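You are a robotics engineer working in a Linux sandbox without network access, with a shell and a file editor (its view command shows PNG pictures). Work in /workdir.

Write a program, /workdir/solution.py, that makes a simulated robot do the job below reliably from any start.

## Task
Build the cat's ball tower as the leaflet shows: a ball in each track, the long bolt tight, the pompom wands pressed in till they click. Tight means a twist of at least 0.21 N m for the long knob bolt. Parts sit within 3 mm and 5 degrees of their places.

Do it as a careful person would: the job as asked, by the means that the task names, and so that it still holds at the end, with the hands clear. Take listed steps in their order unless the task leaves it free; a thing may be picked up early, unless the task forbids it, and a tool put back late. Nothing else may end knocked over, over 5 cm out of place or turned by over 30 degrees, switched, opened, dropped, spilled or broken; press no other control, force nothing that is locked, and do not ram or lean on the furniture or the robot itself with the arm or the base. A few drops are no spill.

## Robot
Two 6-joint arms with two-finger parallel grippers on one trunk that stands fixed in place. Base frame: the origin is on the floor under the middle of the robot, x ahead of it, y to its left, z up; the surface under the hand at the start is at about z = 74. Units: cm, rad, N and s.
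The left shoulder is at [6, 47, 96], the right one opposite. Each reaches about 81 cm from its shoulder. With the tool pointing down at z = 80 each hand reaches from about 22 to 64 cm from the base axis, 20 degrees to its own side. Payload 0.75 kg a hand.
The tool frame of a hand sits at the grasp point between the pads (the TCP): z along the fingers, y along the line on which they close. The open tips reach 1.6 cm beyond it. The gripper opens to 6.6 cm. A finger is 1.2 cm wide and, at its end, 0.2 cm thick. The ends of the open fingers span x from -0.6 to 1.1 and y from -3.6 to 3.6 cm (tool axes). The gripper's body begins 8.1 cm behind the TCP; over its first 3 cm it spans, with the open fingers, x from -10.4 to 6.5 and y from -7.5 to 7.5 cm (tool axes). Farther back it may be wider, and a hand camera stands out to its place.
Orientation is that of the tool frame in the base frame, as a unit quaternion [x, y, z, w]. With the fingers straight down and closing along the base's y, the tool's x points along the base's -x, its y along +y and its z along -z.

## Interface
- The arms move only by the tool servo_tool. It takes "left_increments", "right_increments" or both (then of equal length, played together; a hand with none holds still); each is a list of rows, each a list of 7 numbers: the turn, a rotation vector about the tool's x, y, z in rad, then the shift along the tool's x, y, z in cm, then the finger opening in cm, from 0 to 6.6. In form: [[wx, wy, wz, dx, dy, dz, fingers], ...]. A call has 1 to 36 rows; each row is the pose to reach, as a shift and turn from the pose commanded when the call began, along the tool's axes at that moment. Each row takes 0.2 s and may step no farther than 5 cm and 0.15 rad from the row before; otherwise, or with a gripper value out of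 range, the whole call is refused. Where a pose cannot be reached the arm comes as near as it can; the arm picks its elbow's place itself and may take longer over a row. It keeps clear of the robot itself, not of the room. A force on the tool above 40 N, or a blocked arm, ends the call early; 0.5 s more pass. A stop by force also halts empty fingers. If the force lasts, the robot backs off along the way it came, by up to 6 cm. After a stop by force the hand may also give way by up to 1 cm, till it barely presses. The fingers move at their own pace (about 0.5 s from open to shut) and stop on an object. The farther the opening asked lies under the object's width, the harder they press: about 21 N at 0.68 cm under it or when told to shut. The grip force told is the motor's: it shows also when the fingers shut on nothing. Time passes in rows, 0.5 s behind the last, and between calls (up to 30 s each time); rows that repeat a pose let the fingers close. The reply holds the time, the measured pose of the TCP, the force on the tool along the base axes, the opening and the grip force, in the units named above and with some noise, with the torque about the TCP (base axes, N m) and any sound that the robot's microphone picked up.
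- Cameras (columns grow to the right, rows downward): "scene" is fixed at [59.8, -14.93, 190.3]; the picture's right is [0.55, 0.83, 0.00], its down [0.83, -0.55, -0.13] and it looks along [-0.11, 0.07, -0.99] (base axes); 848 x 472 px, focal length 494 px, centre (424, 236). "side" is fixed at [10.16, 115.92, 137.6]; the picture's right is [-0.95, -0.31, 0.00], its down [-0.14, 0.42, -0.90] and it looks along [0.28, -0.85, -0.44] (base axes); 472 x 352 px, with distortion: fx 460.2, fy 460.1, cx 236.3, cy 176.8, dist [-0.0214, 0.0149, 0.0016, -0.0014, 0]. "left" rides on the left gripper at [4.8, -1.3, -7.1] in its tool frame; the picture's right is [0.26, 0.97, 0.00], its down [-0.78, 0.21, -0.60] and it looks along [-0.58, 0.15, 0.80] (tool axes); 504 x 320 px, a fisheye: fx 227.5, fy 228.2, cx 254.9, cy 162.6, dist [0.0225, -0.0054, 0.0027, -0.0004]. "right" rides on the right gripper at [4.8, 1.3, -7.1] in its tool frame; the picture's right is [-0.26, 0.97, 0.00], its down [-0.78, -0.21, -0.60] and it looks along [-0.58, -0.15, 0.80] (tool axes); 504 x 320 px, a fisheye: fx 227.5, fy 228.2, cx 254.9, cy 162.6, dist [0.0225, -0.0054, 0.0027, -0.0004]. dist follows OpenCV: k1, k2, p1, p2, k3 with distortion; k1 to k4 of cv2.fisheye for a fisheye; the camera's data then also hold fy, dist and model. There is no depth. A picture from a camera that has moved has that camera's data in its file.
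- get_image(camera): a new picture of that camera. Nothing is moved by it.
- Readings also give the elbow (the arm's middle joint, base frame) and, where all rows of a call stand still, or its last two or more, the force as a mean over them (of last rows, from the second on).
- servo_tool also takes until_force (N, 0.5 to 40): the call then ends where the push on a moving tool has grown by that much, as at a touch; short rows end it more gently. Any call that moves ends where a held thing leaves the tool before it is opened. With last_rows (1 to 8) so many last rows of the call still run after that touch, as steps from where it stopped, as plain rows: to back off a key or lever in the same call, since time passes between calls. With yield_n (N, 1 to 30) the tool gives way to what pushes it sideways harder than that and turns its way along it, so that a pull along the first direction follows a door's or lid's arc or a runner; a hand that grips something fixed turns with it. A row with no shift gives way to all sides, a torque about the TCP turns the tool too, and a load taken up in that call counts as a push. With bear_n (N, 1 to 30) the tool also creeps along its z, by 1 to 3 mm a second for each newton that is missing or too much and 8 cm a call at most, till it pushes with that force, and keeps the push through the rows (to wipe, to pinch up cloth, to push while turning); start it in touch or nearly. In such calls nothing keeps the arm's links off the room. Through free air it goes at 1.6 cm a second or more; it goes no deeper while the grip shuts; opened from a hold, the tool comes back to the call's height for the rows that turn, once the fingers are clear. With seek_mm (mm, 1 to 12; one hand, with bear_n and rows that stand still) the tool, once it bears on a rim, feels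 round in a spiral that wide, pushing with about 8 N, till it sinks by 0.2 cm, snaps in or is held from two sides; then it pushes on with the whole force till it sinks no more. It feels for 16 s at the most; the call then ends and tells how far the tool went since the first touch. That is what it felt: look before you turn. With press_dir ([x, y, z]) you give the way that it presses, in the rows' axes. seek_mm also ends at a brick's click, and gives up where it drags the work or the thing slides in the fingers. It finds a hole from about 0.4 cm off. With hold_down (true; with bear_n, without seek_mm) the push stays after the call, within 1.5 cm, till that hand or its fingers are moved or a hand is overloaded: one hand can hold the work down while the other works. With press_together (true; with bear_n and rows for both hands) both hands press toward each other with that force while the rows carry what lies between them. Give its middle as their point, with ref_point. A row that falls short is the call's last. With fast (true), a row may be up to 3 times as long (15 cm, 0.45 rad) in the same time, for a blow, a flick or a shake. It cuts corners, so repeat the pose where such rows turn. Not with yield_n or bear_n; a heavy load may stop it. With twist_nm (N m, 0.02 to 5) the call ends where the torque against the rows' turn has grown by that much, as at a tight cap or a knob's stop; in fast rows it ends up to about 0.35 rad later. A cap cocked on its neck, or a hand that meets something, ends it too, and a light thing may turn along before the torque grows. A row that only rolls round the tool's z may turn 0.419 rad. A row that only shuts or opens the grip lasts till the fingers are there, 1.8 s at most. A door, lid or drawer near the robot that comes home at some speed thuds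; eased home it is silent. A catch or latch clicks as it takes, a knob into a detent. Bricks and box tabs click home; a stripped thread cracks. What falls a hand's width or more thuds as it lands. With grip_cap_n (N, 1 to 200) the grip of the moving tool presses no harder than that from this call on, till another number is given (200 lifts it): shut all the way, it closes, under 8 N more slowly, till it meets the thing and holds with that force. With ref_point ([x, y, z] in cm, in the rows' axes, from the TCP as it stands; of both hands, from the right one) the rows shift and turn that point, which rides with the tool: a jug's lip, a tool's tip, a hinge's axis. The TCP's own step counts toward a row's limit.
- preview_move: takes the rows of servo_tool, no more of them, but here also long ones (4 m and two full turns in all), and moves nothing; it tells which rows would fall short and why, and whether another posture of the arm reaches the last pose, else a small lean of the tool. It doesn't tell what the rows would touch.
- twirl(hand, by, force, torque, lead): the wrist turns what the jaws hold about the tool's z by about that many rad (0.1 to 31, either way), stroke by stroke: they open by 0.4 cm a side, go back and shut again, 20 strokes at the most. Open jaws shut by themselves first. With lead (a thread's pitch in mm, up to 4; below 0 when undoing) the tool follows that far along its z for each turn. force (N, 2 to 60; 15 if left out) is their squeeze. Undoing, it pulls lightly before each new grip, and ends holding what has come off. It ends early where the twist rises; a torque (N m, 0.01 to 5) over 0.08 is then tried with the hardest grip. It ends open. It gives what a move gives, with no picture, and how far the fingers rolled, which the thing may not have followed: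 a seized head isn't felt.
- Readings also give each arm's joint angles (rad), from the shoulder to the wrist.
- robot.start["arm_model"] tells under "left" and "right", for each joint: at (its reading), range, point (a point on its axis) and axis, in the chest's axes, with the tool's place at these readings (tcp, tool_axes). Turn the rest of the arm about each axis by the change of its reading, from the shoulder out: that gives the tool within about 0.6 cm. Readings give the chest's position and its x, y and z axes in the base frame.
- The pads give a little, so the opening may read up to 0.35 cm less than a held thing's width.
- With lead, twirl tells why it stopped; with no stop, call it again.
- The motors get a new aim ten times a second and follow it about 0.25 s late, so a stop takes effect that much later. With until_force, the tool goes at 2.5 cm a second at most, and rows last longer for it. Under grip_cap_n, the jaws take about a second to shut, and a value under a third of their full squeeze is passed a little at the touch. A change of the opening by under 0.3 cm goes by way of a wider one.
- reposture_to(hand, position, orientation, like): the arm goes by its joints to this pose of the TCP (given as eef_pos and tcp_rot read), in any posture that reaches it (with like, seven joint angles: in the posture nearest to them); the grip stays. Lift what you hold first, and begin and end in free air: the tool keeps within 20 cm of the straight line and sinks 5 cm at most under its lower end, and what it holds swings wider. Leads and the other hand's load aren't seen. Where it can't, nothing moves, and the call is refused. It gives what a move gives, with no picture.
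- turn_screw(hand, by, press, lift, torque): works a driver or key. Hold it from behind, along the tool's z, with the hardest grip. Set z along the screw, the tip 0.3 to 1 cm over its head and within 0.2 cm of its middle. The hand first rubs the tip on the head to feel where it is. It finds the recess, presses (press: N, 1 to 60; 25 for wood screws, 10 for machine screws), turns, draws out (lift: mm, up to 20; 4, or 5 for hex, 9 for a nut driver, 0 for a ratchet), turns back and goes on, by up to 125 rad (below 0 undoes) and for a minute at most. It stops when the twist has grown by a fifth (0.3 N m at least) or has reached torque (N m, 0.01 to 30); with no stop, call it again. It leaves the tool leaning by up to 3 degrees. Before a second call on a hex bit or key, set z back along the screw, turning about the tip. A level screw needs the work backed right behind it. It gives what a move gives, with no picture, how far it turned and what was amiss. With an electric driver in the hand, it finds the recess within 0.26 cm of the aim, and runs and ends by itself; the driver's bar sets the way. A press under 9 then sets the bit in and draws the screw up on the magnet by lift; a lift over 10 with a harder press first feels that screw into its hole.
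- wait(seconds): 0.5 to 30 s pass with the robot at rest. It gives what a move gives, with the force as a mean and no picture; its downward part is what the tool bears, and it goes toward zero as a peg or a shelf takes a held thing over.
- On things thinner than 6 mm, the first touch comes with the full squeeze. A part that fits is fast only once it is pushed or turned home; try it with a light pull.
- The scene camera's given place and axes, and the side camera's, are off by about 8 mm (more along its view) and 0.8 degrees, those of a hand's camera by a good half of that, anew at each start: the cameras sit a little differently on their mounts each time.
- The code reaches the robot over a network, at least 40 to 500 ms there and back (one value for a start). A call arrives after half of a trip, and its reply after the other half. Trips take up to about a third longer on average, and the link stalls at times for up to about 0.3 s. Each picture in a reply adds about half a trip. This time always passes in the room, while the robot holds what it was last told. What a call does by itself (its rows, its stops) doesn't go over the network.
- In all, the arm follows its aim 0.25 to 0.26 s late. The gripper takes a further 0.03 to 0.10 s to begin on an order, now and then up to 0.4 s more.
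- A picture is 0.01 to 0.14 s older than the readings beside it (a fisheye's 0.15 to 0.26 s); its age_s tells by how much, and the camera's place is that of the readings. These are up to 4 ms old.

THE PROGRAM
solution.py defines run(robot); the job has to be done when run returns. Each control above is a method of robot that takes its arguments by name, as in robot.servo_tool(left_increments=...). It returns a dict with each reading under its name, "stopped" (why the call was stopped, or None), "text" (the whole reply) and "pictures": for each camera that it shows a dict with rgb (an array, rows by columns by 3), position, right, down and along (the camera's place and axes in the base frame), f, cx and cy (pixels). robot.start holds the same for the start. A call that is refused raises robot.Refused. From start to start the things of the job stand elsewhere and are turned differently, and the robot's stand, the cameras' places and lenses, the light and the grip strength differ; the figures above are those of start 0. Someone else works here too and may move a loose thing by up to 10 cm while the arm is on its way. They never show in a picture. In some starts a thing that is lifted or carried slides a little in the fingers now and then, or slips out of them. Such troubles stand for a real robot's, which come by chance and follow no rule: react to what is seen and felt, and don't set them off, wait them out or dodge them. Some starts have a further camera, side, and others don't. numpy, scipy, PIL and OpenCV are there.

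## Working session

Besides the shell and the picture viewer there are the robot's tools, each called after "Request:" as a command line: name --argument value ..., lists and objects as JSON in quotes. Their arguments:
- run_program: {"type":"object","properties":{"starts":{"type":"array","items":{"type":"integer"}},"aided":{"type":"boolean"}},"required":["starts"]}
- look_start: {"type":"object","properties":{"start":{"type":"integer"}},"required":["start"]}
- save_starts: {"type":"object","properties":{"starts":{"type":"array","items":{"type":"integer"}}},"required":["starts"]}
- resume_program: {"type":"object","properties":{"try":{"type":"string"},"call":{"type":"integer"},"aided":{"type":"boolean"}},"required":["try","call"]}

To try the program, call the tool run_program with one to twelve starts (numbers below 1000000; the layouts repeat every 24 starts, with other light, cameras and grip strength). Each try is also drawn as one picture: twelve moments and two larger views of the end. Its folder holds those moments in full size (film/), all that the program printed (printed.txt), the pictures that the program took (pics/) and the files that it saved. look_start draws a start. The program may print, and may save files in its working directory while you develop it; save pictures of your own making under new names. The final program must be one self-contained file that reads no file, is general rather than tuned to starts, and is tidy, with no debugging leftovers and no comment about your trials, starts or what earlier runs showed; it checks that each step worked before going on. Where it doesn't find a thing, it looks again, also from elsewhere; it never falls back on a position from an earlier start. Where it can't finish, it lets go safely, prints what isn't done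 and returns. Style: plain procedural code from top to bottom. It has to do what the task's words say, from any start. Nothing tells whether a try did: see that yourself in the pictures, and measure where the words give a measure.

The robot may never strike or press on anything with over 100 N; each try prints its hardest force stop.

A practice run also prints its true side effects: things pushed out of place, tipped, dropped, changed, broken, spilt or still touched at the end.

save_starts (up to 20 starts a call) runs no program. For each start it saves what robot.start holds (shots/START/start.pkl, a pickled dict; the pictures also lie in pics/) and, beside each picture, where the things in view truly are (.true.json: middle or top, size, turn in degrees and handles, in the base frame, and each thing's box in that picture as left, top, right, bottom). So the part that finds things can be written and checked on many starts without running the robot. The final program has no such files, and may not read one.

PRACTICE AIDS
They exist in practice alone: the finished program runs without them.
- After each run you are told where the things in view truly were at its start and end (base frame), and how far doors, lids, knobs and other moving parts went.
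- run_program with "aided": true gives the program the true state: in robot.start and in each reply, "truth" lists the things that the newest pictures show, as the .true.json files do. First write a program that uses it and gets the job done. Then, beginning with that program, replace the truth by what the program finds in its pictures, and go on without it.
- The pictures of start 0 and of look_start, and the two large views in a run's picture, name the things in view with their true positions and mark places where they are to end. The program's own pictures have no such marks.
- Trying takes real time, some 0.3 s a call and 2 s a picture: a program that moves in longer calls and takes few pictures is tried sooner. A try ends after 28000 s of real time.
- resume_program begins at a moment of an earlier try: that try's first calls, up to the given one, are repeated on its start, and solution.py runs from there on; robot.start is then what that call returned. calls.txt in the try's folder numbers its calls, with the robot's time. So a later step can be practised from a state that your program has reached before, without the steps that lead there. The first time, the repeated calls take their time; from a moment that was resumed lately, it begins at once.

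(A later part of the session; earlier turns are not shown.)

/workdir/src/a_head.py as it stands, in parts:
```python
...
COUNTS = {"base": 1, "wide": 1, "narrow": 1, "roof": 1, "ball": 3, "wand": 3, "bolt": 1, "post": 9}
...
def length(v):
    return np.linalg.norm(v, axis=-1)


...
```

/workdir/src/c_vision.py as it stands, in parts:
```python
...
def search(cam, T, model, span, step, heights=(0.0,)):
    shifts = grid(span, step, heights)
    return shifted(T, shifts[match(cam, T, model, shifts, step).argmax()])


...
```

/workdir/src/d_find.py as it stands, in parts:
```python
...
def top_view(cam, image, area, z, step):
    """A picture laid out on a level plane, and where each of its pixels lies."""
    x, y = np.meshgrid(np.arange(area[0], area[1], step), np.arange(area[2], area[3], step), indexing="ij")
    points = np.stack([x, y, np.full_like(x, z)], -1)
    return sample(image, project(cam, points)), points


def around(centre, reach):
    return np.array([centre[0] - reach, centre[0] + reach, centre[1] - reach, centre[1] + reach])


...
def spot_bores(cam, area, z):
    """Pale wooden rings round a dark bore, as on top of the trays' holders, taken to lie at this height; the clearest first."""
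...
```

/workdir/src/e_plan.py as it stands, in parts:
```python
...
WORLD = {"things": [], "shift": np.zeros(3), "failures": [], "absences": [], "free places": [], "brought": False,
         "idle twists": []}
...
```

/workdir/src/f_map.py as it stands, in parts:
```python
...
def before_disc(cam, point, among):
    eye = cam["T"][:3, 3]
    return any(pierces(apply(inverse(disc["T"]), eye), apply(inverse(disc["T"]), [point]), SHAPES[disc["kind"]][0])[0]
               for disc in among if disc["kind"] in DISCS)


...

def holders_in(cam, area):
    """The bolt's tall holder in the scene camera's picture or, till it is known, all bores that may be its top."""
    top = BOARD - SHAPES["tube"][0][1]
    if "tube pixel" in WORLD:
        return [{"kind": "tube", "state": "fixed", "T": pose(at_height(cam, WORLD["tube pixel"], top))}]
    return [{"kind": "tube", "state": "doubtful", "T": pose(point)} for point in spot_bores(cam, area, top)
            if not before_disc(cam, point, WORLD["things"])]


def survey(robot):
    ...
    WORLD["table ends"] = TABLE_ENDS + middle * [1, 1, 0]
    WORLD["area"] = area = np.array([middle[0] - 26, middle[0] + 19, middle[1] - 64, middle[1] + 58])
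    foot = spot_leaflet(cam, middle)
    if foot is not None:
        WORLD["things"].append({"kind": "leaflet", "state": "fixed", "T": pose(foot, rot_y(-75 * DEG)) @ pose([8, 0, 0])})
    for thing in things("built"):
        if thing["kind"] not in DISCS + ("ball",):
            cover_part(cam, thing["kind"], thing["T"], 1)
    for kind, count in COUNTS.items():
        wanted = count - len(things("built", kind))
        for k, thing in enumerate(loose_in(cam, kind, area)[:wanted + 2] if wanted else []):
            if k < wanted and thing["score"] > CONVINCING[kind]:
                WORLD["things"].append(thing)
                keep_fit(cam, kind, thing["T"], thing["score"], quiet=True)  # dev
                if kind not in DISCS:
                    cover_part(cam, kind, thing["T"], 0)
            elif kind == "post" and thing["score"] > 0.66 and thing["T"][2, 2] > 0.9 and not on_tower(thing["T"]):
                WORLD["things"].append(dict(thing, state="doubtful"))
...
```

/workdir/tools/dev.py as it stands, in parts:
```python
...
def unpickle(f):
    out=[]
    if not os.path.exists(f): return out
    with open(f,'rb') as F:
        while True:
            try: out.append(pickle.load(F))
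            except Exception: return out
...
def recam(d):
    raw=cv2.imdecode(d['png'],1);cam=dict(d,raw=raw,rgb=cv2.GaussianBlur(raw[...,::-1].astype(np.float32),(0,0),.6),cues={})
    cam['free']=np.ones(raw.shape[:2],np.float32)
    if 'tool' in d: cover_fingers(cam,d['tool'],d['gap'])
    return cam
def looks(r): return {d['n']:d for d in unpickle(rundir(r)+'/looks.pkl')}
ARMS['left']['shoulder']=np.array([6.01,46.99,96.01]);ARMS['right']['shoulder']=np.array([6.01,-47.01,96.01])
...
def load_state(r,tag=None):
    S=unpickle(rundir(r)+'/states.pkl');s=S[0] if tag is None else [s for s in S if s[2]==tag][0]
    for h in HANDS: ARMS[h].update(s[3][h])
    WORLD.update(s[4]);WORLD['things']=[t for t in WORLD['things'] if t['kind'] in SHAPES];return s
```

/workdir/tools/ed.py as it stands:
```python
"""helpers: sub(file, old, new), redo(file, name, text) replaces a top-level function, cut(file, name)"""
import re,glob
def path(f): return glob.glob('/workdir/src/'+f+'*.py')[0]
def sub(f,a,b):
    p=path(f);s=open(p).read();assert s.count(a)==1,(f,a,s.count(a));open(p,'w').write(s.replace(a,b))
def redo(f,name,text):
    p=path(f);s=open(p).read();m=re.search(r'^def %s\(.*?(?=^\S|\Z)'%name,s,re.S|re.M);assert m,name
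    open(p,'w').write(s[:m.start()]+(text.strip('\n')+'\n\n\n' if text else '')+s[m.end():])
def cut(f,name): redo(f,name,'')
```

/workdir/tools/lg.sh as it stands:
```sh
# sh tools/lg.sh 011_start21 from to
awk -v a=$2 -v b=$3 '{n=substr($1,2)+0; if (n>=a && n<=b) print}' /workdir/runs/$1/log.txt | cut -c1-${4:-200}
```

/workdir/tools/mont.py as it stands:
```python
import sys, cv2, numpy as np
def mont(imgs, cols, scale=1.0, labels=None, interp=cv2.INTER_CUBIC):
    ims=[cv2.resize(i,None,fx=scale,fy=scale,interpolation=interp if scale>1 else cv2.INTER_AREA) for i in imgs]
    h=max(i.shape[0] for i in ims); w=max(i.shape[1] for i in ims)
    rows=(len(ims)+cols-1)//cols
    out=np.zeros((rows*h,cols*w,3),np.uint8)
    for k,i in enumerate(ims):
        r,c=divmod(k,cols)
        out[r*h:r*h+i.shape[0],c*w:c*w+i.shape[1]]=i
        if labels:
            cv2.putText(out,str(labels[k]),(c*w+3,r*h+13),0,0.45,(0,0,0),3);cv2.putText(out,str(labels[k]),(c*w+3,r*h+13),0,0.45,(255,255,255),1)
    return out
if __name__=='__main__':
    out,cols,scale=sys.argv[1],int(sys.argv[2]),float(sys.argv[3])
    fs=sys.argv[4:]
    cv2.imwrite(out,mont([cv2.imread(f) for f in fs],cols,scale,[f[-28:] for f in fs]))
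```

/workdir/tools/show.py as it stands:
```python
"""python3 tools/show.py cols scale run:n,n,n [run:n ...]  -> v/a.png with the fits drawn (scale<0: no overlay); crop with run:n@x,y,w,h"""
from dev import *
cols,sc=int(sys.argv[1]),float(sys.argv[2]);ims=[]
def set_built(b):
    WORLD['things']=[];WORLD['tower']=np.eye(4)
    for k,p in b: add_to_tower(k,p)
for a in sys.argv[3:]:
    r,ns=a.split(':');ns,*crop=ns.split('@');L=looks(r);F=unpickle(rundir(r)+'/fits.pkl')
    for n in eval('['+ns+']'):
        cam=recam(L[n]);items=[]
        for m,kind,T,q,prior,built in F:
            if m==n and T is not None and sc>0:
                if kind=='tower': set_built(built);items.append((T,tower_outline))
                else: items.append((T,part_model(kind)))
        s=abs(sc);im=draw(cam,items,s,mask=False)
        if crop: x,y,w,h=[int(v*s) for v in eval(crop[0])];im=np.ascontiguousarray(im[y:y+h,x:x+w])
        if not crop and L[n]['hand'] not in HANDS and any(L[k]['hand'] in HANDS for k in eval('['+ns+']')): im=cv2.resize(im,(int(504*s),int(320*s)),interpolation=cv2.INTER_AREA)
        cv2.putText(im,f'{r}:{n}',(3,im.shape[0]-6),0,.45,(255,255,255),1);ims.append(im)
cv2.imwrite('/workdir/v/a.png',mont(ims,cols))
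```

View /workdir/v/a.png

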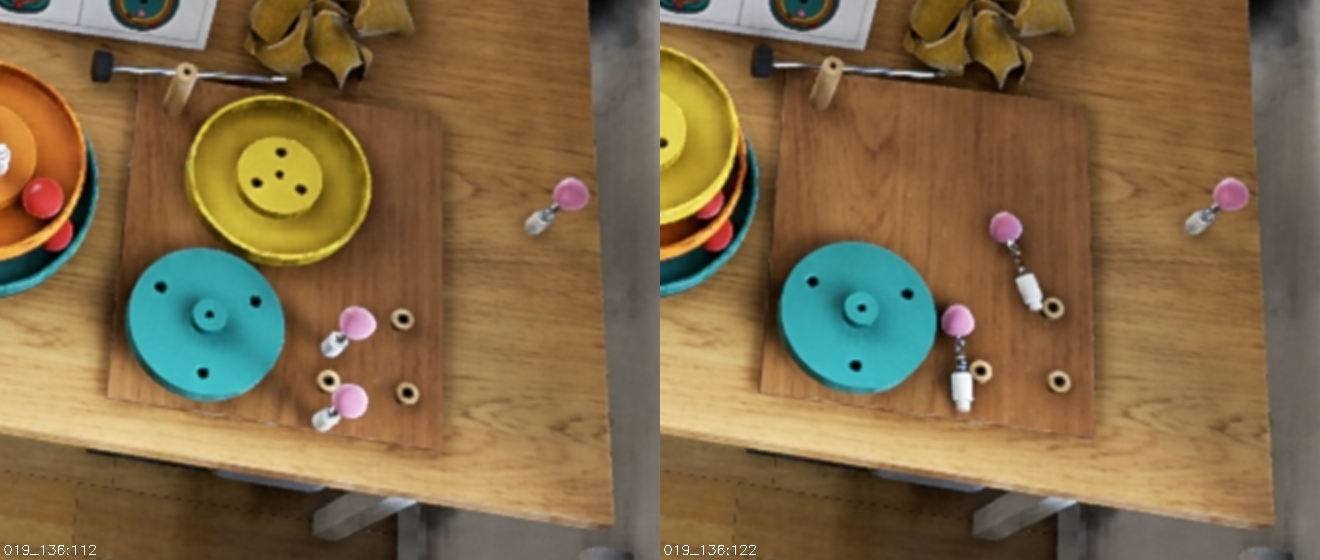

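```bash
cd /workdir && cat > tools/t.py <<'E'
from dev import *
for d in sorted(glob.glob('runs/01[6-79]_start*')):
    S=unpickle(d+'/states.pkl');s=[s for s in S if s[2]==4][0];W=s[4]
    q=[round(f[3],2) for f in unpickle(d+'/fits.pkl') if f[1]=='tube']
    print(d,q,[(t['state'],t['T'][:3,3]-W['tower'][:3,3]) for t in W['things'] if t['kind']=='tube'][:3])
r='019_136';s=load_state(r,9)
tube=[t for t in WORLD['things'] if t['kind']=='tube'];print([t['T'][:3,3] for t in tube],WORLD['tower'][:3,3])
E
python3 tools/t.py
```

```text
runs/016_start72 [0.66] [('fixed', array([ 10.71, -17.71,   6.6 ]))]
runs/016_start74 [0.67] [('fixed', array([  9.86, -18.2 ,   6.6 ]))]
runs/016_start78 [0.67] [('fixed', array([ 11.87, -17.35,   6.6 ]))]
runs/016_start79 [0.69] [('fixed', array([ 11.41, -18.24,   6.6 ]))]
runs/016_start82 [0.8] [('fixed', array([  9.52, -18.21,   6.6 ]))]
runs/016_start83 [0.21, 0.39, 0.37, 0.35, 0.33, 0.27] [('doubtful', array([-15.16, -32.85,   6.6 ])), ('doubtful', array([-14.96, -39.45,   6.6 ])), ('doubtful', array([ -8.56, -38.85,   6.6 ]))]
runs/016_start86 [0.67] [('fixed', array([ 11.64, -17.8 ,   6.6 ]))]
runs/016_start87 [0.58] [('fixed', array([ 10.43, -18.05,   6.6 ]))]
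runs/016_start89 [0.62] [('fixed', array([ 10.47, -18.26,   6.6 ]))]
runs/016_start91 [0.74] [('fixed', array([ 10.35, -18.11,   6.6 ]))]
runs/016_start92 [0.69] [('fixed', array([ 10.17, -17.54,   6.6 ]))]
runs/016_start95 [0.69] [('fixed', array([ 10.6 , -18.42,   6.6 ]))]
runs/017_start100 [0.76] [('fixed', array([ 12.39, -17.2 ,   6.6 ]))]
runs/017_start105 [0.76] [('fixed', array([ 11.59, -17.79,   6.6 ]))]
runs/017_start108 [0.78] [('fixed', array([ 11.41, -18.03,   6.6 ]))]
runs/017_start109 [0.73] [('fixed', array([ 12.24, -18.16,   6.6 ]))]
runs/017_start110 [0.66] [('fixed', array([ 11.16, -18.22,   6.6 ]))]
runs/017_start111 [0.66] [('fixed', array([ 10.38, -18.06,   6.6 ]))]
runs/017_start112 [0.78] [('fixed', array([ 11.92, -17.54,   6.6 ]))]
runs/017_start117 [0.71] [('fixed', array([ 11.21, -17.81,   6.6 ]))]
runs/017_start118 [0.69] [('fixed', array([ 10.03, -17.83,   6.6 ]))]
runs/017_start97 [0.7] [('fixed', array([ 10.35, -17.85,   6.6 ]))]
runs/017_start98 [0.68] [('fixed', array([  9.97, -18.23,   6.6 ]))]
runs/017_start99 [0.7] [('fixed', array([ 10.58, -17.77,   6.6 ]))]
runs/019_start120 [0.7] [('fixed', array([ 11.41, -17.83,   6.6 ]))]
runs/019_start121 [0.76] [('fixed', array([ 10.11, -18.83,   6.6 ]))]
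runs/019_start124 [0.77] [('fixed', array([ 12.29, -18.22,   6.6 ]))]
runs/019_start127 [0.66] [('fixed', array([ 10.67, -18.06,   6.6 ]))]
runs/019_start129 [0.81] [('fixed', array([ 11.42, -17.56,   6.6 ]))]
runs/019_start133 [0.82] [('fixed', array([ 12.07, -17.52,   6.6 ]))]
runs/019_start134 [0.31, 0.33, 0.31, 0.43, 0.43, 0.28] [('doubtful', array([-14.53, -30.42,   6.6 ])), ('doubtful', array([-8.93, 30.78,  6.6 ])), ('doubtful', array([-14.33, -37.02,   6.6 ]))]
runs/019_start136 [0.21, 0.43, 0.38, 0.3, 0.28, 0.29] [('doubtful', array([-17.78, -31.81,   6.6 ])), ('doubtful', array([-11.38, -38.01,   6.6 ])), ('doubtful', array([-17.98, -38.41,   6.6 ]))]
runs/019_start137 [0.24, 0.27, 0.32, 0.19, 0.34, 0.35] [('doubtful', array([ -9.57, -39.73,   6.6 ])), ('doubtful', array([-16.17, -33.73,   6.6 ])), ('doubtful', array([-17.77,  27.47,   6.6 ]))]
runs/019_start139 [0.78] [('fixed', array([ 10.45, -18.06,   6.6 ]))]
runs/019_start140 [0.72] [('fixed', array([ 10.85, -17.86,   6.6 ]))]
runs/019_start141 [0.74] [('fixed', array([ 11.81, -18.43,   6.6 ]))]
[array([ 38.75, -48.29,  83.4 ]), array([ 45.15, -54.49,  83.4 ]), array([ 38.55, -54.89,  83.4 ]), array([44.15, 22.91, 83.4 ]), array([43.95, 13.51, 83.4 ]), array([38.75, 13.71, 83.4 ]), array([ 70.95, -51.09,  83.4 ]), array([38.95, 18.31, 83.4 ]), array([38.75,  9.11, 83.4 ]), array([38.55,  4.31, 83.4 ]), array([38.95, 23.11, 83.4 ]), array([43.75,  8.91, 83.4 ])] [ 56.46 -16.5   76.8 ]
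```

```bash
cd /workdir && cat > tools/t.py <<'E'
from dev import *
ims=[]
def on_ring(image, radius, percent):
    ring = np.abs(np.hypot(*np.indices((2 * radius + 1,) * 2) - radius) - radius) < 0.5
    return ndimage.percentile_filter(image, percent, footprint=ring)
data=[]
for d in sorted(glob.glob('runs/01[5-79]_start*')):
    S=unpickle(d+'/states.pkl');s=S[0];W=s[4]
    if 'area' not in W: continue
    L=[]
    with open(d+'/looks.pkl','rb') as F:
        for k in range(14):
            x=pickle.load(F)
            if x['hand']=='scene' and x['call']<=s[0]: L.append(x)
    data.append((d,L[-1],W['area'],W['tower'],W['things']))
pickle.dump(data,open('/tmp/tube.pkl','wb'))
for d,l,area,tower,th in data:
    cam=recam(l);p=tower[:3,3]+[10.9,-18,6.6]
    view, points = top_view(cam, np.dstack([cam["rgb"], cam["free"]]), around(p,5), 83.4, 0.2)
    r, g, b, free = np.moveaxis(view, -1, 0)
    bright = np.log(r + g + b + 25);ok=((free > 0.99) & (g > 0.62 * r) & (g < 1.08 * r) & (b > 0.3 * r) & (b < 0.97 * g))
    rim = on_ring(bright * ok, 3, 25);a=rim-bright;a[length(points-p)>2.2]=-1;k=np.unravel_index(a.argmax(),a.shape)
    c=2 * (rim - on_ring(bright, 8, 40))
    print(d,points[k]-p,'%.2f %.2f'%(a[k],c[k]),len(spot_bores(cam,area,83.4)))
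    if min(a[k],c[k])<.36:
        im=cv2.resize(view[:50,:50,2::-1].astype(np.uint8),None,fx=4,fy=4);cv2.putText(im,d[5:],(2,12),0,.4,(255,255,255));ims.append(im)
cv2.imwrite('v/a.png',mont(ims,6))
E
python3 tools/t.py
```

```text
runs/015_start49 [ 0.  -0.8  0. ] 0.71 1.02 10
runs/015_start51 [0.  0.4 0. ] 0.47 1.13 12
runs/015_start52 [0.6 0.6 0. ] 0.93 0.90 14
runs/015_start53 [-2.2  0.   0. ] 0.52 1.13 11
runs/015_start56 [ 0.4 -0.2  0. ] 1.00 1.13 12
runs/015_start57 [ 0.6 -0.4  0. ] 0.34 1.54 8
runs/015_start60 [ 0.4 -0.2  0. ] 0.68 1.49 14
runs/015_start61 [0.6 0.8 0. ] 1.55 1.04 15
runs/015_start64 [1.2 0.2 0. ] 1.66 1.18 15
runs/015_start66 [ 0.8 -0.2  0. ] 1.40 1.14 13
runs/015_start69 [0.4 0.  0. ] 1.40 1.01 13
runs/015_start70 [-0.2 -0.2  0. ] 1.59 1.42 12
runs/016_start72 [0.  0.4 0. ] 1.12 1.15 12
runs/016_start74 [-1.  -0.2  0. ] 1.46 1.18 12
runs/016_start78 [1.  0.4 0. ] 2.18 1.10 14
runs/016_start79 [ 0.6 -0.2  0. ] 1.22 1.22 12
runs/016_start82 [-1.2 -0.2  0. ] 0.89 1.05 14
runs/016_start83 [0.2 0.2 0. ] 0.97 1.05 14
runs/016_start86 [0.8 0.2 0. ] 1.55 1.25 13
runs/016_start87 [-0.4  0.   0. ] 2.11 1.20 15
runs/016_start89 [-0.4 -0.2  0. ] 1.12 0.87 15
runs/016_start91 [-0.6 -0.   0. ] 1.07 1.11 13
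runs/016_start92 [-0.6  0.4  0. ] 0.76 0.99 13
runs/016_start95 [-0.2 -0.4  0. ] 1.04 1.06 12
runs/017_start100 [1.6 0.6 0. ] 1.53 1.09 13
runs/017_start105 [ 0.4 -0.4  0. ] 1.72 1.49 12
runs/017_start108 [0.6 0.  0. ] 1.52 1.57 16
runs/017_start109 [ 1.2 -0.2  0. ] 1.06 1.31 14
runs/017_start110 [ 0.  -0.2  0. ] 1.34 1.17 12
runs/017_start111 [-0.4  0.   0. ] 1.42 1.12 12
runs/017_start112 [1.  0.2 0. ] 1.80 1.04 14
runs/017_start117 [0.4 0.  0. ] 1.16 1.25 14
runs/017_start118 [-0.8  0.2  0. ] 0.96 1.09 14
runs/017_start97 [-0.6 -0.   0. ] 0.53 0.97 12
runs/017_start98 [-1.  -0.2  0. ] 1.46 1.81 11
runs/017_start99 [-0.2  0.4  0. ] 1.29 0.91 13
runs/019_start120 [0.6 0.2 0. ] 0.77 1.14 12
runs/019_start121 [-1.  -0.6  0. ] 1.46 0.90 11
runs/019_start124 [ 1.4 -0.2  0. ] 1.23 1.04 13
runs/019_start127 [ 0. -0.  0.] 0.97 1.19 14
runs/019_start129 [0.6 0.4 0. ] 0.71 1.00 10
runs/019_start133 [1.2 0.4 0. ] 1.52 1.16 15
runs/019_start134 [0.  0.4 0. ] 1.18 1.26 10
runs/019_start136 [-0.6 -0.4  0. ] 1.25 1.32 12
runs/019_start137 [-0.2 -0.4  0. ] 1.28 1.13 14
runs/019_start139 [-1.6  0.8  0. ] 2.04 1.10 12
runs/019_start140 [0.  0.2 0. ] 0.97 0.95 12
runs/019_start141 [ 1.8 -1.2  0. ] 0.60 1.06 15
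```

View /workdir/v/a.png

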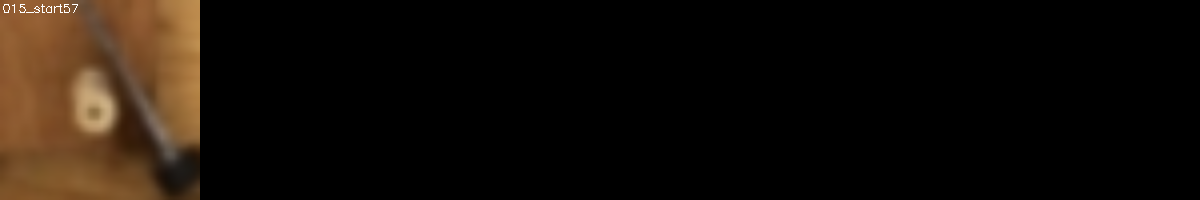

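```bash
cd /workdir && cat > tools/t.py <<'E'
from dev import *
for d,l,area,tower,th in pickle.load(open('/tmp/tube.pkl','rb')):
    if d[-3:] not in ('t83','134','136','137'): continue
    cam=recam(l);p=tower[:3,3]+[10.9,-18,6.6]
    B=spot_bores(cam,area,83.4);k=length(B-p).argmin();print(d,k,B[k]-p,before_disc(cam,B[k],th),[t['T'][:3,3]-p for t in th if t['kind']=='bolt'])
E
python3 tools/t.py
```

```text
runs/016_start83 0 [0.05 0.18 0.  ] False [array([ 4.09,  7.1 , -7.2 ])]
runs/019_start134 1 [0.11 0.39 0.  ] False [array([ 1.79,  5.66, -7.47])]
runs/019_start136 0 [-0.51 -0.4   0.  ] False [array([ 3.31,  6.7 , -7.46])]
runs/019_start137 0 [-0.18 -0.29  0.  ] False [array([-12.52,   2.74,  -7.54])]
```

```bash
cd /workdir && for r in 016_start83 019_start134 019_start136 019_start137; do grep -m1 -B1 "fit tube" runs/$r/log.txt; done; a=""; for r in 016_83 019_134 019_136 019_137 019_139 019_140; do n=$(grep -m1 -B1 "fit tube" runs/${r/_/_start}/log.txt | head -1 | awk '{print $4}'); a="$a $r:$n"; done; python3 tools/show.py 3 1.1 $a
```

```text
[13 36s] look 6 right
[13 36s]   fit tube q 0.21 [ 70.24 -62.59  83.58] axis [0.01 0.   1.  ] [ 1.46 -2.04  0.18 -0.    0.44  0.01]
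[13 34s] look 6 right
[13 34s]   fit tube q 0.31 [ 40.33 -41.8   83.37] axis [-0. -0.  1.] [ 2.46 -0.59 -0.03  0.02 -0.05 -0.  ]
[13 38s] look 6 right
[13 38s]   fit tube q 0.21 [ 73.31 -51.62  83.52] axis [ 0.   -0.01  1.  ] [ 1.51 -0.15  0.12  0.37  0.26  0.01]
[13 34s] look 6 right
[13 34s]   fit tube q 0.24 [ 65.45 -55.38  83.3 ] axis [-0.01 -0.    1.  ] [ 2.03 -0.15 -0.1   0.09 -0.34  0.  ]
```

View /workdir/v/a.png

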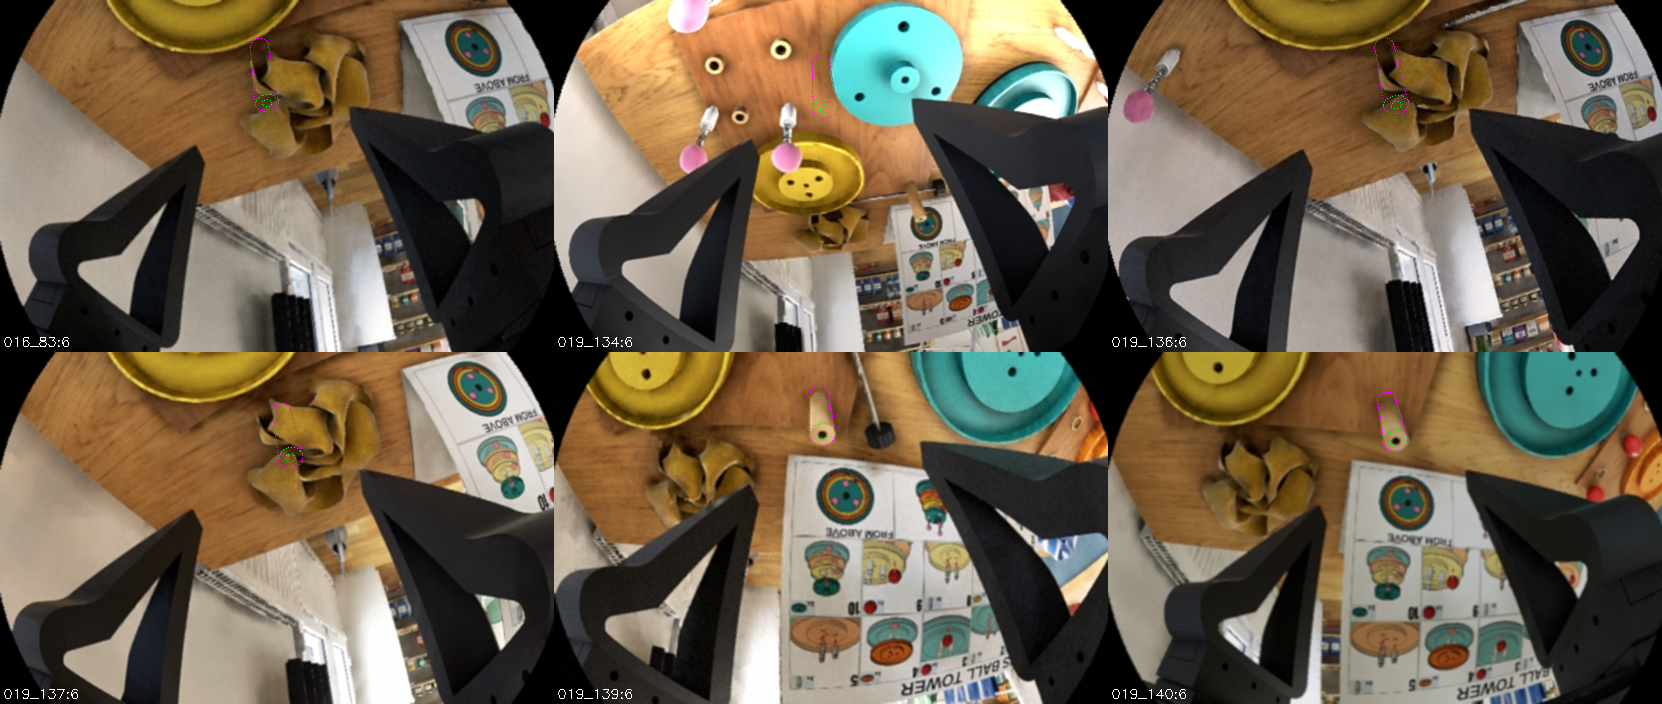

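```bash
cd /workdir && cat > /tmp/e.py <<'E'
import sys; sys.path.insert(0,'tools')
from ed import *
sub('f','''    for kind, count in COUNTS.items():
        wanted =''','''    uncovered = dict(cam, free=cam["free"].copy())
    for kind, count in COUNTS.items():
        wanted =''')
sub('f','holders_in(cam, area)\n    note','holders_in(uncovered, area)\n    note')
E
grep -q uncovered src/f_map.py || python3 /tmp/e.py; grep -n "uncovered" src/f_map.py; for r in 120 121 124 127 129 133 134 136 137 139 140 141; do echo == $r; grep -E "stroke |crack|pop|readings" runs/019_start$r/log.txt | tail -4 | cut -c1-150; done
```

```text
171:    uncovered = dict(cam, free=cam["free"].copy())
182:    WORLD["things"] += holders_in(uncovered, area)
== 120
[978 1760s] readings [0.29 0.3  0.28]
[978 1760s] stroke 22 90.0 h 0.15 tower [52.34 -5.76] -1.91 idle [0.12] 0.29 [-5.9 -5.3  3.6] []
[987 1772s] readings [0.28 0.29 0.24]
[987 1772s] stroke 23 22.0 h 0.05 tower [52.29 -5.67] -1.24 idle [0.12] 0.27 [-11.9 -13.2   0.6] []
== 121
[721 1472s] stroke 20 70.0 h -0.1 tower [52.45 -1.58] -1.71 idle [-0.17] 0.0 [ -9.1 -17.7   2.9] []
[729 1489s] stroke 21 70.0 h -0.1 tower [52.45 -1.59] -2.73 idle [-0.11] 0.11 [ -6.5 -14.4   2.6] []
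[737 1507s] readings [0.49 0.42 0.41]
[737 1507s] stroke 22 70.0 h -0.1 tower [52.42 -1.55] -3.15 idle [-0.11] 0.44 [ -6.5 -12.9   2.1] []
== 124
[729 1371s] stroke 14 90.0 h 0.3 tower [ 46.64 -26.42] 8.08 idle [0.06] 0.03 [11.1  7.6  1.7] []
[735 1385s] stroke 15 90.0 h 0.22 tower [ 46.61 -26.43] 8.15 idle [0.09] 0.06 [14.   8.5  5.5] []
[744 1402s] readings [0.54 0.41 0.39]
[744 1402s] stroke 16 90.0 h 0.12 tower [ 46.63 -26.44] 7.2 idle [0.09] 0.44 [-7.4 -4.4  5. ] []
== 127
[962 1467s] readings [0.19 0.2  0.17]
[962 1467s] stroke 21 70.0 h -0.1 tower [52.27 -0.9 ] -1.75 idle [-0.04] 0.18 [-3.  -9.3  8.9] []
[971 1481s] readings [0.48 0.39 0.36]
[971 1481s] stroke 22 52.37 h -0.1 tower [52.29 -0.93] -2.43 idle [-0.04] 0.41 [ -6.6 -12.3   7. ] []
== 129
[851 1768s] readings [0.37 0.2  0.22]
[851 1768s] stroke 18 41.76 h 0.12 tower [ 52.47 -20.92] 1.84 idle [0.08] 0.26 [-4.7 -0.8 -9.6] []
[859 1782s] readings [0.61 0.45 0.43]
[859 1782s] stroke 19 26.38 h 0.12 tower [ 52.5  -21.04] 1.28 idle [0.08] 0.49 [15.  10.5  2.5] []
== 133
[785 1265s] stroke 14 90.0 h 0.2 tower [ 46.63 -26.25] -2.18 idle [0.03] 0.0 [12.5  9.4  4. ] []
[791 1277s] stroke 15 90.0 h 0.17 tower [ 46.62 -26.25] -2.24 idle [0.1] 0.07 [11.   8.3  1.3] []
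[799 1291s] readings [0.37 0.33 0.28]
[799 1291s] stroke 16 89.96 h 0.2 tower [ 46.62 -26.26] -3.14 idle [0.1] 0.33 [14.2  8.4  1.7] []
== 134
[832 1373s] readings [0.35 0.28 0.25]
[832 1373s] stroke 16 90.0 h 0.17 tower [ 52.58 -11.19] 2.46 idle [0.12] 0.3 [-11.4 -11.1   1.8] []
[842 1385s] readings [0.37 0.29 0.25]
[842 1385s] stroke 17 22.0 h -0.03 tower [ 52.65 -11.22] 0.95 idle [0.12] 0.31 [-10.1  -9.1   2.1] []
== 136
[797 1442s] stroke 14 90.0 h 0.15 tower [ 57.4  -15.88] 4.58 idle [0.17] 0.0 [-11.7  -8.1   1.1] []
[803 1455s] stroke 15 90.0 h 0.15 tower [ 57.41 -15.87] 4.54 idle [0.22] 0.04 [-9.9 -9.2  1.2] []
[811 1471s] readings [0.49 0.42 0.33]
[811 1471s] stroke 16 90.0 h 0.15 tower [ 57.37 -15.89] 3.79 idle [0.22] 0.42 [-7.8 -6.7  1.3] []
== 137
[824 1328s] readings [0.31 0.25 0.22]
[824 1328s] stroke 18 45.88 h 0.25 tower [ 47.53 -20.99] 3.56 idle [0.11] 0.26 [10.4  6.8  2.2] []
[833 1339s] readings [0.35 0.37 0.27]
[833 1339s] stroke 19 26.91 h 0.15 tower [ 47.55 -20.98] 3.59 idle [0.11] 0.33 [2.6 1.8 0.3] []
== 139
[733 1379s] readings [0.25 0.2  0.21]
[733 1379s] stroke 18 80.18 h 0.28 tower [47.51 -6.26] -0.74 idle [0.16] 0.22 [ -9.3 -10.6   0.1] []
[742 1394s] readings [0.25 0.2  0.23]
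[742 1394s] stroke 19 40.35 h 0.1 tower [47.58 -6.31] -1.43 idle [0.16] 0.23 [-6.9 -8.1  4.7] []
== 140
[756 1335s] readings [0.27 0.29 0.24]
[756 1335s] stroke 21 47.53 h -0.1 tower [52.35 -0.73] -3.15 idle [-0.21] 0.27 [-4.5 -8.9  1.8] []
[764 1347s] readings [0.39 0.33 0.3 ]
[764 1347s] stroke 22 24.5 h 0.03 tower [52.31 -0.65] -3.35 idle [-0.21] 0.34 [ -6.6 -10.8   2.8] []
== 141
[852 1397s] readings [0.32 0.22 0.18]
[852 1397s] stroke 16 90.0 h 0.1 tower [ 52.29 -15.71] 4.69 idle [0.11] 0.24 [-9.1 -8.2  2.2] []
[860 1407s] readings [0.47 0.38 0.31]
[860 1407s] stroke 17 33.85 h 0.1 tower [ 52.36 -15.69] 3.54 idle [0.11] 0.39 [-10.3  -8.7   0.3] []
```

```bash
cd /workdir && for r in 120 139; do echo == $r; grep -E "stroke|TROUBLE|stuck|STATE tighten" runs/019_start$r/log.txt | sed -E 's/tower \[[^]]*\]//; s/ +/ /g' | cut -c1-95 ; done; sh tools/lg.sh 019_start120 575 625 130 | grep -v "trim\|tilt\|look\|fit tower\|grip\|in view" | tail -32
```

```text
== 120
[539 934s] TROUBLE the bolt does not come to sit well in a hand 
[605 1026s] STATE tighten
[607 1030s] strokes 7.35 25.0 90.0
[618 1050s] stroke 0 90.0 h 0.42 -0.35 idle [-0.03] 0.0 [-10.6 -11.8 1. ] []
[624 1062s] stroke 1 90.0 h 0.42 -0.28 idle [-0.01] 0.02 [-10.5 -12.5 1.1] []
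[630 1075s] stroke 2 90.0 h 0.35 -0.19 idle [-0.] 0.02 [ -9.3 -11.2 0.7] []
[636 1089s] stroke 3 90.0 h 0.35 -0.26 idle [0.03] 0.04 [-10. -10.2 1.8] []
[642 1102s] stroke 4 90.0 h 0.3 -0.27 idle [-0.01] 0.0 [ 7.4 9.4 15. ] []
[648 1115s] stroke 5 90.0 h 0.3 -0.22 idle [-0.02] 0.0 [ -9.3 -12. 0.2] []
[654 1128s] stroke 6 90.0 h 0.3 -0.3 idle [0.06] 0.08 [ -9.4 -11.7 0.7] []
[660 1142s] stroke 7 89.3 h 0.22 -0.15 idle [0.02] 0.03 [-12. -13.8 1.4] []
[666 1156s] stroke 8 90.0 h 0.22 -0.27 idle [-0.07] 0.0 [-12.3 -14.3 0.4] []
[672 1169s] stroke 9 90.0 h 0.22 -0.19 idle [-0.06] 0.0 [-12.4 -12.6 0.2] []
[679 1183s] stroke 10 90.0 h 0.12 -0.32 idle [-0.05] 0.0 [-11.7 -13.4 2.1] []
[685 1197s] stroke 11 90.0 h 0.15 -0.36 idle [0.02] 0.03 [-6.4 -7.3 3.8] []
[691 1210s] stroke 12 90.0 h 0.08 -0.3 idle [-0.05] 0.0 [-11.9 -14.9 1.2] []
[697 1224s] stroke 13 90.0 h 0.1 -0.36 idle [-0.03] 0.0 [-12.6 -13.7 0.7] []
[703 1237s] stroke 14 90.0 h 0.1 -0.33 idle [0.] 0.02 [-10.2 -11.4 0.8] []
[709 1250s] stroke 15 90.0 h 0.03 -0.33 idle [0.05] 0.07 [-11.9 -14.4 1.8] []
[715 1264s] stroke 16 90.0 h 0.03 -0.98 idle [0.07] 0.08 [-5.9 -4.1 4.8] []
[721 1276s] stroke 17 86.69 h 0.03 -0.89 idle [0.04] 0.06 [-14.2 -16.4 0.5] []
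[729 1292s] stroke 18 90.0 h 0.03 -0.66 idle [0.04] 0.16 [-11.8 -13.1 0.1] []
[738 1306s] stroke 19 61.81 h 0.45 -0.23 idle [0.1] 0.12 [ 0.2 4.2 10.7] []
[754 1329s] stroke 20 75.01 h -0.1 -0.22 idle [0.1] 0.16 [-11.7 -13.4 0.2] []
[760 1340s] stroke 21 59.31 h -0.1 -0.57 idle [0.04] 0.04 [-13.3 -15.1 0.4] []
[771 1359s] stroke 22 90.0 h 0.1 -0.82 idle [0.04] 0.14 [-11.4 -12.8 0.3] []
[777 1371s] stroke 23 65.77 h -0.1 -0.55 idle [0.07] 0.06 [-15.5 -16.7 -0.3] []
[783 1384s] stroke 24 90.0 h 0.03 -0.67 idle [0.04] 0.02 [-14.9 -16.8 0.6] []
[789 1398s] stroke 25 90.0 h 0.03 -0.58 idle [0.12] 0.1 [-12.5 -15.4 -0.2] []
[797 1413s] stroke 26 81.28 h -0.1 -0.4 idle [0.12] 0.15 [-11.5 -13.5 0.5] []
[810 1432s] stroke 27 63.89 h -0.1 -0.22 idle [0.12] 0.26 [-10.6 -11.4 0.6] []
[814 1439s] TROUBLE the bolt does not get tight 
[817 1444s] strokes 7.09 25.0 90.0
[827 1463s] stroke 0 90.0 h 0.08 -0.8 idle [0.12] 0.19 [-12.4 -12.8 0.3] []
[837 1478s] stroke 1 50.08 h -0.1 -0.33 idle [0.12] 0.18 [-11.9 -13.5 -0.5] []
[846 1492s] stroke 2 52.34 h -0.1 -0.27 idle [0.12] 0.21 [-10.4 -13. -0.1] []
[854 1504s] stroke 3 45.33 h 0.03 -0.12 idle [0.12] 0.18 [-10.3 -13.2 -0.8] []
[862 1518s] stroke 4 55.45 h -0.1 -0.35 idle [0.12] 0.16 [-10.3 -13.2 -0.5] []
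[870 1531s] stroke 5 62.06 h -0.1 -0.46 idle [0.12] 0.19 [-10.6 -12.1 -0.7] []
[878 1544s] stroke 6 50.85 h -0.1 -0.37 idle [0.13] 0.12 [-11.8 -14. -0.1] []
[884 1556s] stroke 7 75.17 h -0.1 -0.69 idle [0.08] 0.05 [-13.7 -16. -0.3] []
[890 1570s] stroke 8 90.0 h 0.1 -1.09 idle [0.08] 0.04 [-14.8 -15.4 0. ] []
[896 1584s] stroke 9 90.0 h 0.15 -1.07 idle [0.12] 0.08 [-16.2 -15.6 -0.2] []
[902 1597s] stroke 10 87.43 h 0.08 -1.05 idle [0.13] 0.09 [-13.7 -15.3 -0.6] []
[908 1610s] stroke 11 84.02 h 0.1 -1.0 idle [0.13] 0.09 [-15.6 -15.3 -0.1] []
[914 1622s] stroke 12 84.3 h 0.1 -1.06 idle [0.08] 0.04 [-15.5 -15.5 -0.5] []
[921 1637s] stroke 13 90.0 h 0.08 -1.15 idle [0.08] 0.03 [-15.6 -15.5 -0.9] []
[927 1651s] stroke 14 90.0 h 0.1 -1.24 idle [0.05] 0.0 [-15.4 -15.8 -0.5] []
[933 1664s] stroke 15 90.0 h 0.08 -1.27 idle [0.04] 0.0 [-15. -16.4 -0.1] []
[939 1678s] stroke 16 90.0 h 0.08 -1.35 idle [0.11] 0.06 [-15.3 -16.9 -0.2] []
[945 1691s] stroke 17 90.0 h 0.08 -1.37 idle [0.03] 0.0 [-13.9 -15.9 -0.8] []
[951 1705s] stroke 18 90.0 h 0.08 -1.44 idle [-0.03] 0.0 [-13.9 -15.2 -0.1] []
[958 1719s] stroke 19 90.0 h 0.08 -1.48 idle [0.1] 0.1 [-1.9 -1.6 5.9] []
[964 1732s] stroke 20 80.21 h -0.1 -1.41 idle [0.06] 0.01 [-13.4 -15.8 -1.3] []
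[970 1745s] stroke 21 90.0 h 0.08 -1.69 idle [0.12] 0.07 [-13.8 -15.5 -0.3] []
[978 1760s] stroke 22 90.0 h 0.15 -1.91 idle [0.12] 0.29 [-5.9 -5.3 3.6] []
[987 1772s] stroke 23 22.0 h 0.05 -1.24 idle [0.12] 0.27 [-11.9 -13.2 0.6] []
== 139
[607 1092s] STATE tighten
[609 1097s] strokes 5.31 15.0 90.0
[618 1115s] stroke 0 90.0 h 0.47 1.22 idle [0.01] 0.0 [-11.4 -13. 0.1] []
[624 1129s] stroke 1 90.0 h 0.65 1.21 idle [-0.01] 0.0 [-12. -14.1 0.4] []
[630 1144s] stroke 2 90.0 h 0.58 1.21 idle [0.07] 0.07 [ -9.3 -12.1 -0.3] []
[636 1159s] stroke 3 90.0 h 0.58 1.2 idle [0.01] 0.0 [ -9.8 -11. 1. ] []
[642 1174s] stroke 4 90.0 h 0.42 1.15 idle [-0.01] 0.0 [ -8.9 -12. -0.9] []
[648 1189s] stroke 5 90.0 h 0.45 1.21 idle [0.05] 0.05 [ -9.6 -10.9 -0.6] []
[654 1203s] stroke 6 90.0 h 0.45 1.19 idle [0.02] 0.01 [ -9.4 -12. -0.5] []
[660 1217s] stroke 7 90.0 h 0.45 1.2 idle [0.05] 0.04 [-7.8 -9.6 0.2] []
[666 1232s] stroke 8 90.0 h 0.4 1.21 idle [0.07] 0.06 [ -9.3 -12.1 0.4] []
[672 1246s] stroke 9 90.0 h 0.38 1.17 idle [0.06] 0.04 [-10. -10.6 1.8] []
[678 1260s] stroke 10 90.0 h 0.33 1.21 idle [0.07] 0.04 [ -8.8 -10.9 0.2] []
[684 1274s] stroke 11 90.0 h 0.28 1.16 idle [0.04] 0.0 [-11.2 -12.8 -0.2] []
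[690 1289s] stroke 12 90.0 h 0.28 1.15 idle [0.01] 0.0 [-12.2 -13.6 0.5] []
[696 1304s] stroke 13 90.0 h 0.2 1.16 idle [0.06] 0.02 [ -9.1 -11. -0.6] []
[702 1318s] stroke 14 90.0 h 0.25 1.12 idle [0.06] 0.01 [ -9.1 -11.7 0.9] []
[710 1334s] stroke 15 90.0 h 0.12 1.18 idle [0.12] 0.1 [-10.3 -12.3 1.5] []
[718 1350s] stroke 16 81.69 h 0.2 0.01 idle [0.12] 0.2 [-5.2 -5.6 4.6] []
[725 1363s] stroke 17 47.87 h 0.2 -0.97 idle [0.16] 0.1 [ 3.4 3.3 10.8] []
[733 1379s] stroke 18 80.18 h 0.28 -0.74 idle [0.16] 0.22 [ -9.3 -10.6 0.1] []
[742 1394s] stroke 19 40.35 h 0.1 -1.43 idle [0.16] 0.23 [-6.9 -8.1 4.7] []
[582 997s] lower 1.2/10.2 0.9/6.2 0.6/6.2 0.3/4.8 0.2/4.7 0.4/3.9 0.9/3.5 0.6/2.1 0.6/1.0 0.9/-0.3
[583 997s]    part bolt foot [ 0.1  -0.01 16.13] axis [0.49 0.06] yaw 39.63 F [0.8 0.1 4. ]
[584 997s]   fit bolt q 0.77 [ 52.68  -5.74 111.55] axis [ 0.01 -0.    1.  ] [ 0.01 -0.03 -0.    0.1   0.02 -0.  ]
[584 997s]    part bolt foot [ 0.1  -0.01 16.13] axis [ 0.5  -0.05] yaw 39.63 F [0.8 0.1 4. ]
[584 997s] threaded bolt 0
[596 1009s] lower 0.0/30.0 0.3/28.7 0.1/24.8 0.3/23.8 0.4/21.6 0.6/18.0 0.6/14.8 0.7/10.1 0.6/10.1 1.3/9.6 0.9/6.9 1.0/2.9 1.7/-2.
[605 1026s]   fit knob q 1.45 [52.59 -5.82 94.58] axis [ 0. -0.  1.] [0.06 0.   0.33 0.   0.   0.  ]
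[605 1026s] STATE tighten
[607 1030s] survey {'base': [], 'wide': [], 'narrow': [], 'roof': [], 'ball': [], 'wand': [91, 87, 86], 'bolt': [], 'post': []} 0
[607 1030s] strokes 7.35 25.0 90.0
[609 1036s]   fit knob q 1.38 [52.47 -5.65 94.67] axis [0. 0. 1.] [ 0.02 -0.02  0.38  0.    0.    0.  ]
[613 1040s]   fit knob q 1.35 [52.39 -5.83 94.72] axis [-0.  0.  1.] [ 0.   -0.18  0.42  0.    0.    0.  ]
[618 1050s] stroke 0 90.0 h 0.42 tower [52.39 -5.65] -0.35 idle [-0.03] 0.0 [-10.6 -11.8   1. ] []
[622 1056s]   fit knob q 1.35 [52.4  -5.81 94.71] axis [0. 0. 1.] [ 0.   -0.14  0.42  0.    0.    0.  ]
[624 1062s] stroke 1 90.0 h 0.42 tower [52.4  -5.67] -0.28 idle [-0.01] 0.02 [-10.5 -12.5   1.1] []
```

```bash
cd /workdir && cat > tools/t.py <<'E'
from dev import *
import re
import sys
for r in '120 139 134 137 124 121 127 129 133 136 140 141'.split():
    d='runs/019_start'+r;txt=open(d+'/log.txt').read()
    M={x[0]:x for x in unpickle(d+'/moves.pkl')}
    out=[]
    for m in re.finditer(r'\[(\d+) \d+s\] stroke (\d+) ([\d.]+) .*\] (-?[\d.]+) \[',txt):
        c=int(m.group(1));hand='left' if 'left_increments' in M[c][2] else 'right'
        g=c
        while not (g in M and M[g][2].get('grip_cap_n')==30): g-=1
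        tw=re.search(r'idle \[[^]]*\] (-?[\d.]+)',m.group(0)+txt[m.end():m.end()+5]).group(1)
        out.append('%d:%.2f>%.2f/%.0f/%s'%(float(m.group(3)),M[g][4][hand+'_finger_gap'],M[c][4][hand+'_finger_gap'],M[c][4][hand+'_grasp_force'],tw))
    print(r,hand,' '.join(out[12:] if r in('120','139') else out[-4:]))
E
python3 tools/t.py; n=$(awk '/STATE tighten/,0' runs/019_start120/log.txt | grep "look .* right" | awk '{print $4}' | sed -n '16,51p' | tr '\n' ','); python3 tools/show.py 9 -1.2 019_120:$n@180,70,140,120
```

```text
120 right 90:3.01>3.01/23/0.0 90:3.01>3.01/23/0.0 90:3.01>3.01/23/0.02 90:3.01>3.01/23/0.07 90:3.01>3.02/23/0.08 86:3.01>3.04/23/0.06 90:3.04>3.07/23/0.16 61:3.07>3.01/24/0.12 75:3.02>3.01/23/0.16 59:3.01>3.02/23/0.04 90:3.02>3.02/23/0.14 65:3.07>3.04/23/0.06 90:3.04>3.06/24/0.02 90:3.06>3.06/23/0.1 81:3.01>3.07/23/0.15 63:3.07>3.01/23/0.26 90:3.01>3.01/23/0.19 50:3.07>3.01/21/0.18 52:3.06>3.01/23/0.21 45:3.07>3.01/21/0.18 55:3.02>3.01/23/0.16 62:3.01>3.01/23/0.19 50:3.06>3.01/22/0.12 75:3.07>3.01/21/0.05 90:3.01>3.02/22/0.04 90:3.02>3.01/22/0.08 87:3.01>3.02/23/0.09 84:3.01>3.02/23/0.09 84:3.01>3.02/23/0.04 90:3.04>3.04/23/0.03 90:3.04>3.04/23/0.0 90:3.04>3.04/22/0.0 90:3.06>3.04/23/0.06 90:3.06>3.06/23/0.0 90:3.06>3.06/23/0.0 90:3.06>3.06/23/0.1 80:3.01>3.06/23/0.01 90:3.06>3.06/23/0.07 90:3.06>3.02/22/0.29 22:3.07>3.02/23/0.27
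139 right 90:3.00>3.00/31/0.0 90:3.00>3.00/31/0.02 90:3.00>3.00/31/0.01 90:2.96>2.96/31/0.1 81:3.04>3.04/31/0.2 47:3.00>3.04/30/0.1 80:3.04>3.04/31/0.22 40:3.04>3.04/32/0.23
134 right 90:2.98>3.00/32/0.08 85:3.02>3.00/33/0.02 90:3.02>3.02/34/0.3 22:3.05>2.98/33/0.31
137 right 76:3.02>3.08/27/0.13 71:3.05>3.08/27/0.2 45:3.00>3.05/27/0.26 26:3.08>3.02/28/0.33
124 right 90:2.98>2.98/32/0.02 90:2.98>2.98/33/0.03 90:2.98>2.98/33/0.06 90:2.98>2.98/34/0.44
121 right 70:2.99>2.99/33/0.0 70:3.02>2.99/33/0.0 70:3.07>3.07/33/0.11 70:3.02>3.02/33/0.44
127 right 70:3.07>3.07/33/0.09 70:3.00>3.00/33/0.12 70:3.00>3.00/33/0.18 52:3.03>3.00/32/0.41
129 right 86:3.03>3.03/33/0.12 73:3.03>3.03/32/0.22 41:3.03>3.07/33/0.26 26:3.03>3.03/33/0.49
133 right 90:2.97>2.97/33/0.0 90:2.97>2.97/33/0.0 90:2.97>2.97/33/0.07 89:2.97>3.00/33/0.33
136 right 90:2.99>2.99/32/0.0 90:2.99>2.99/33/0.0 90:2.99>2.99/33/0.04 90:2.99>3.01/34/0.42
140 right 70:3.06>3.04/30/0.2 46:3.04>3.03/30/0.2 47:3.02>3.02/30/0.27 24:3.06>3.06/30/0.34
141 right 90:3.04>3.00/32/0.06 90:3.00>3.00/32/0.04 90:3.00>3.00/33/0.24 33:3.00>3.00/33/0.39
```

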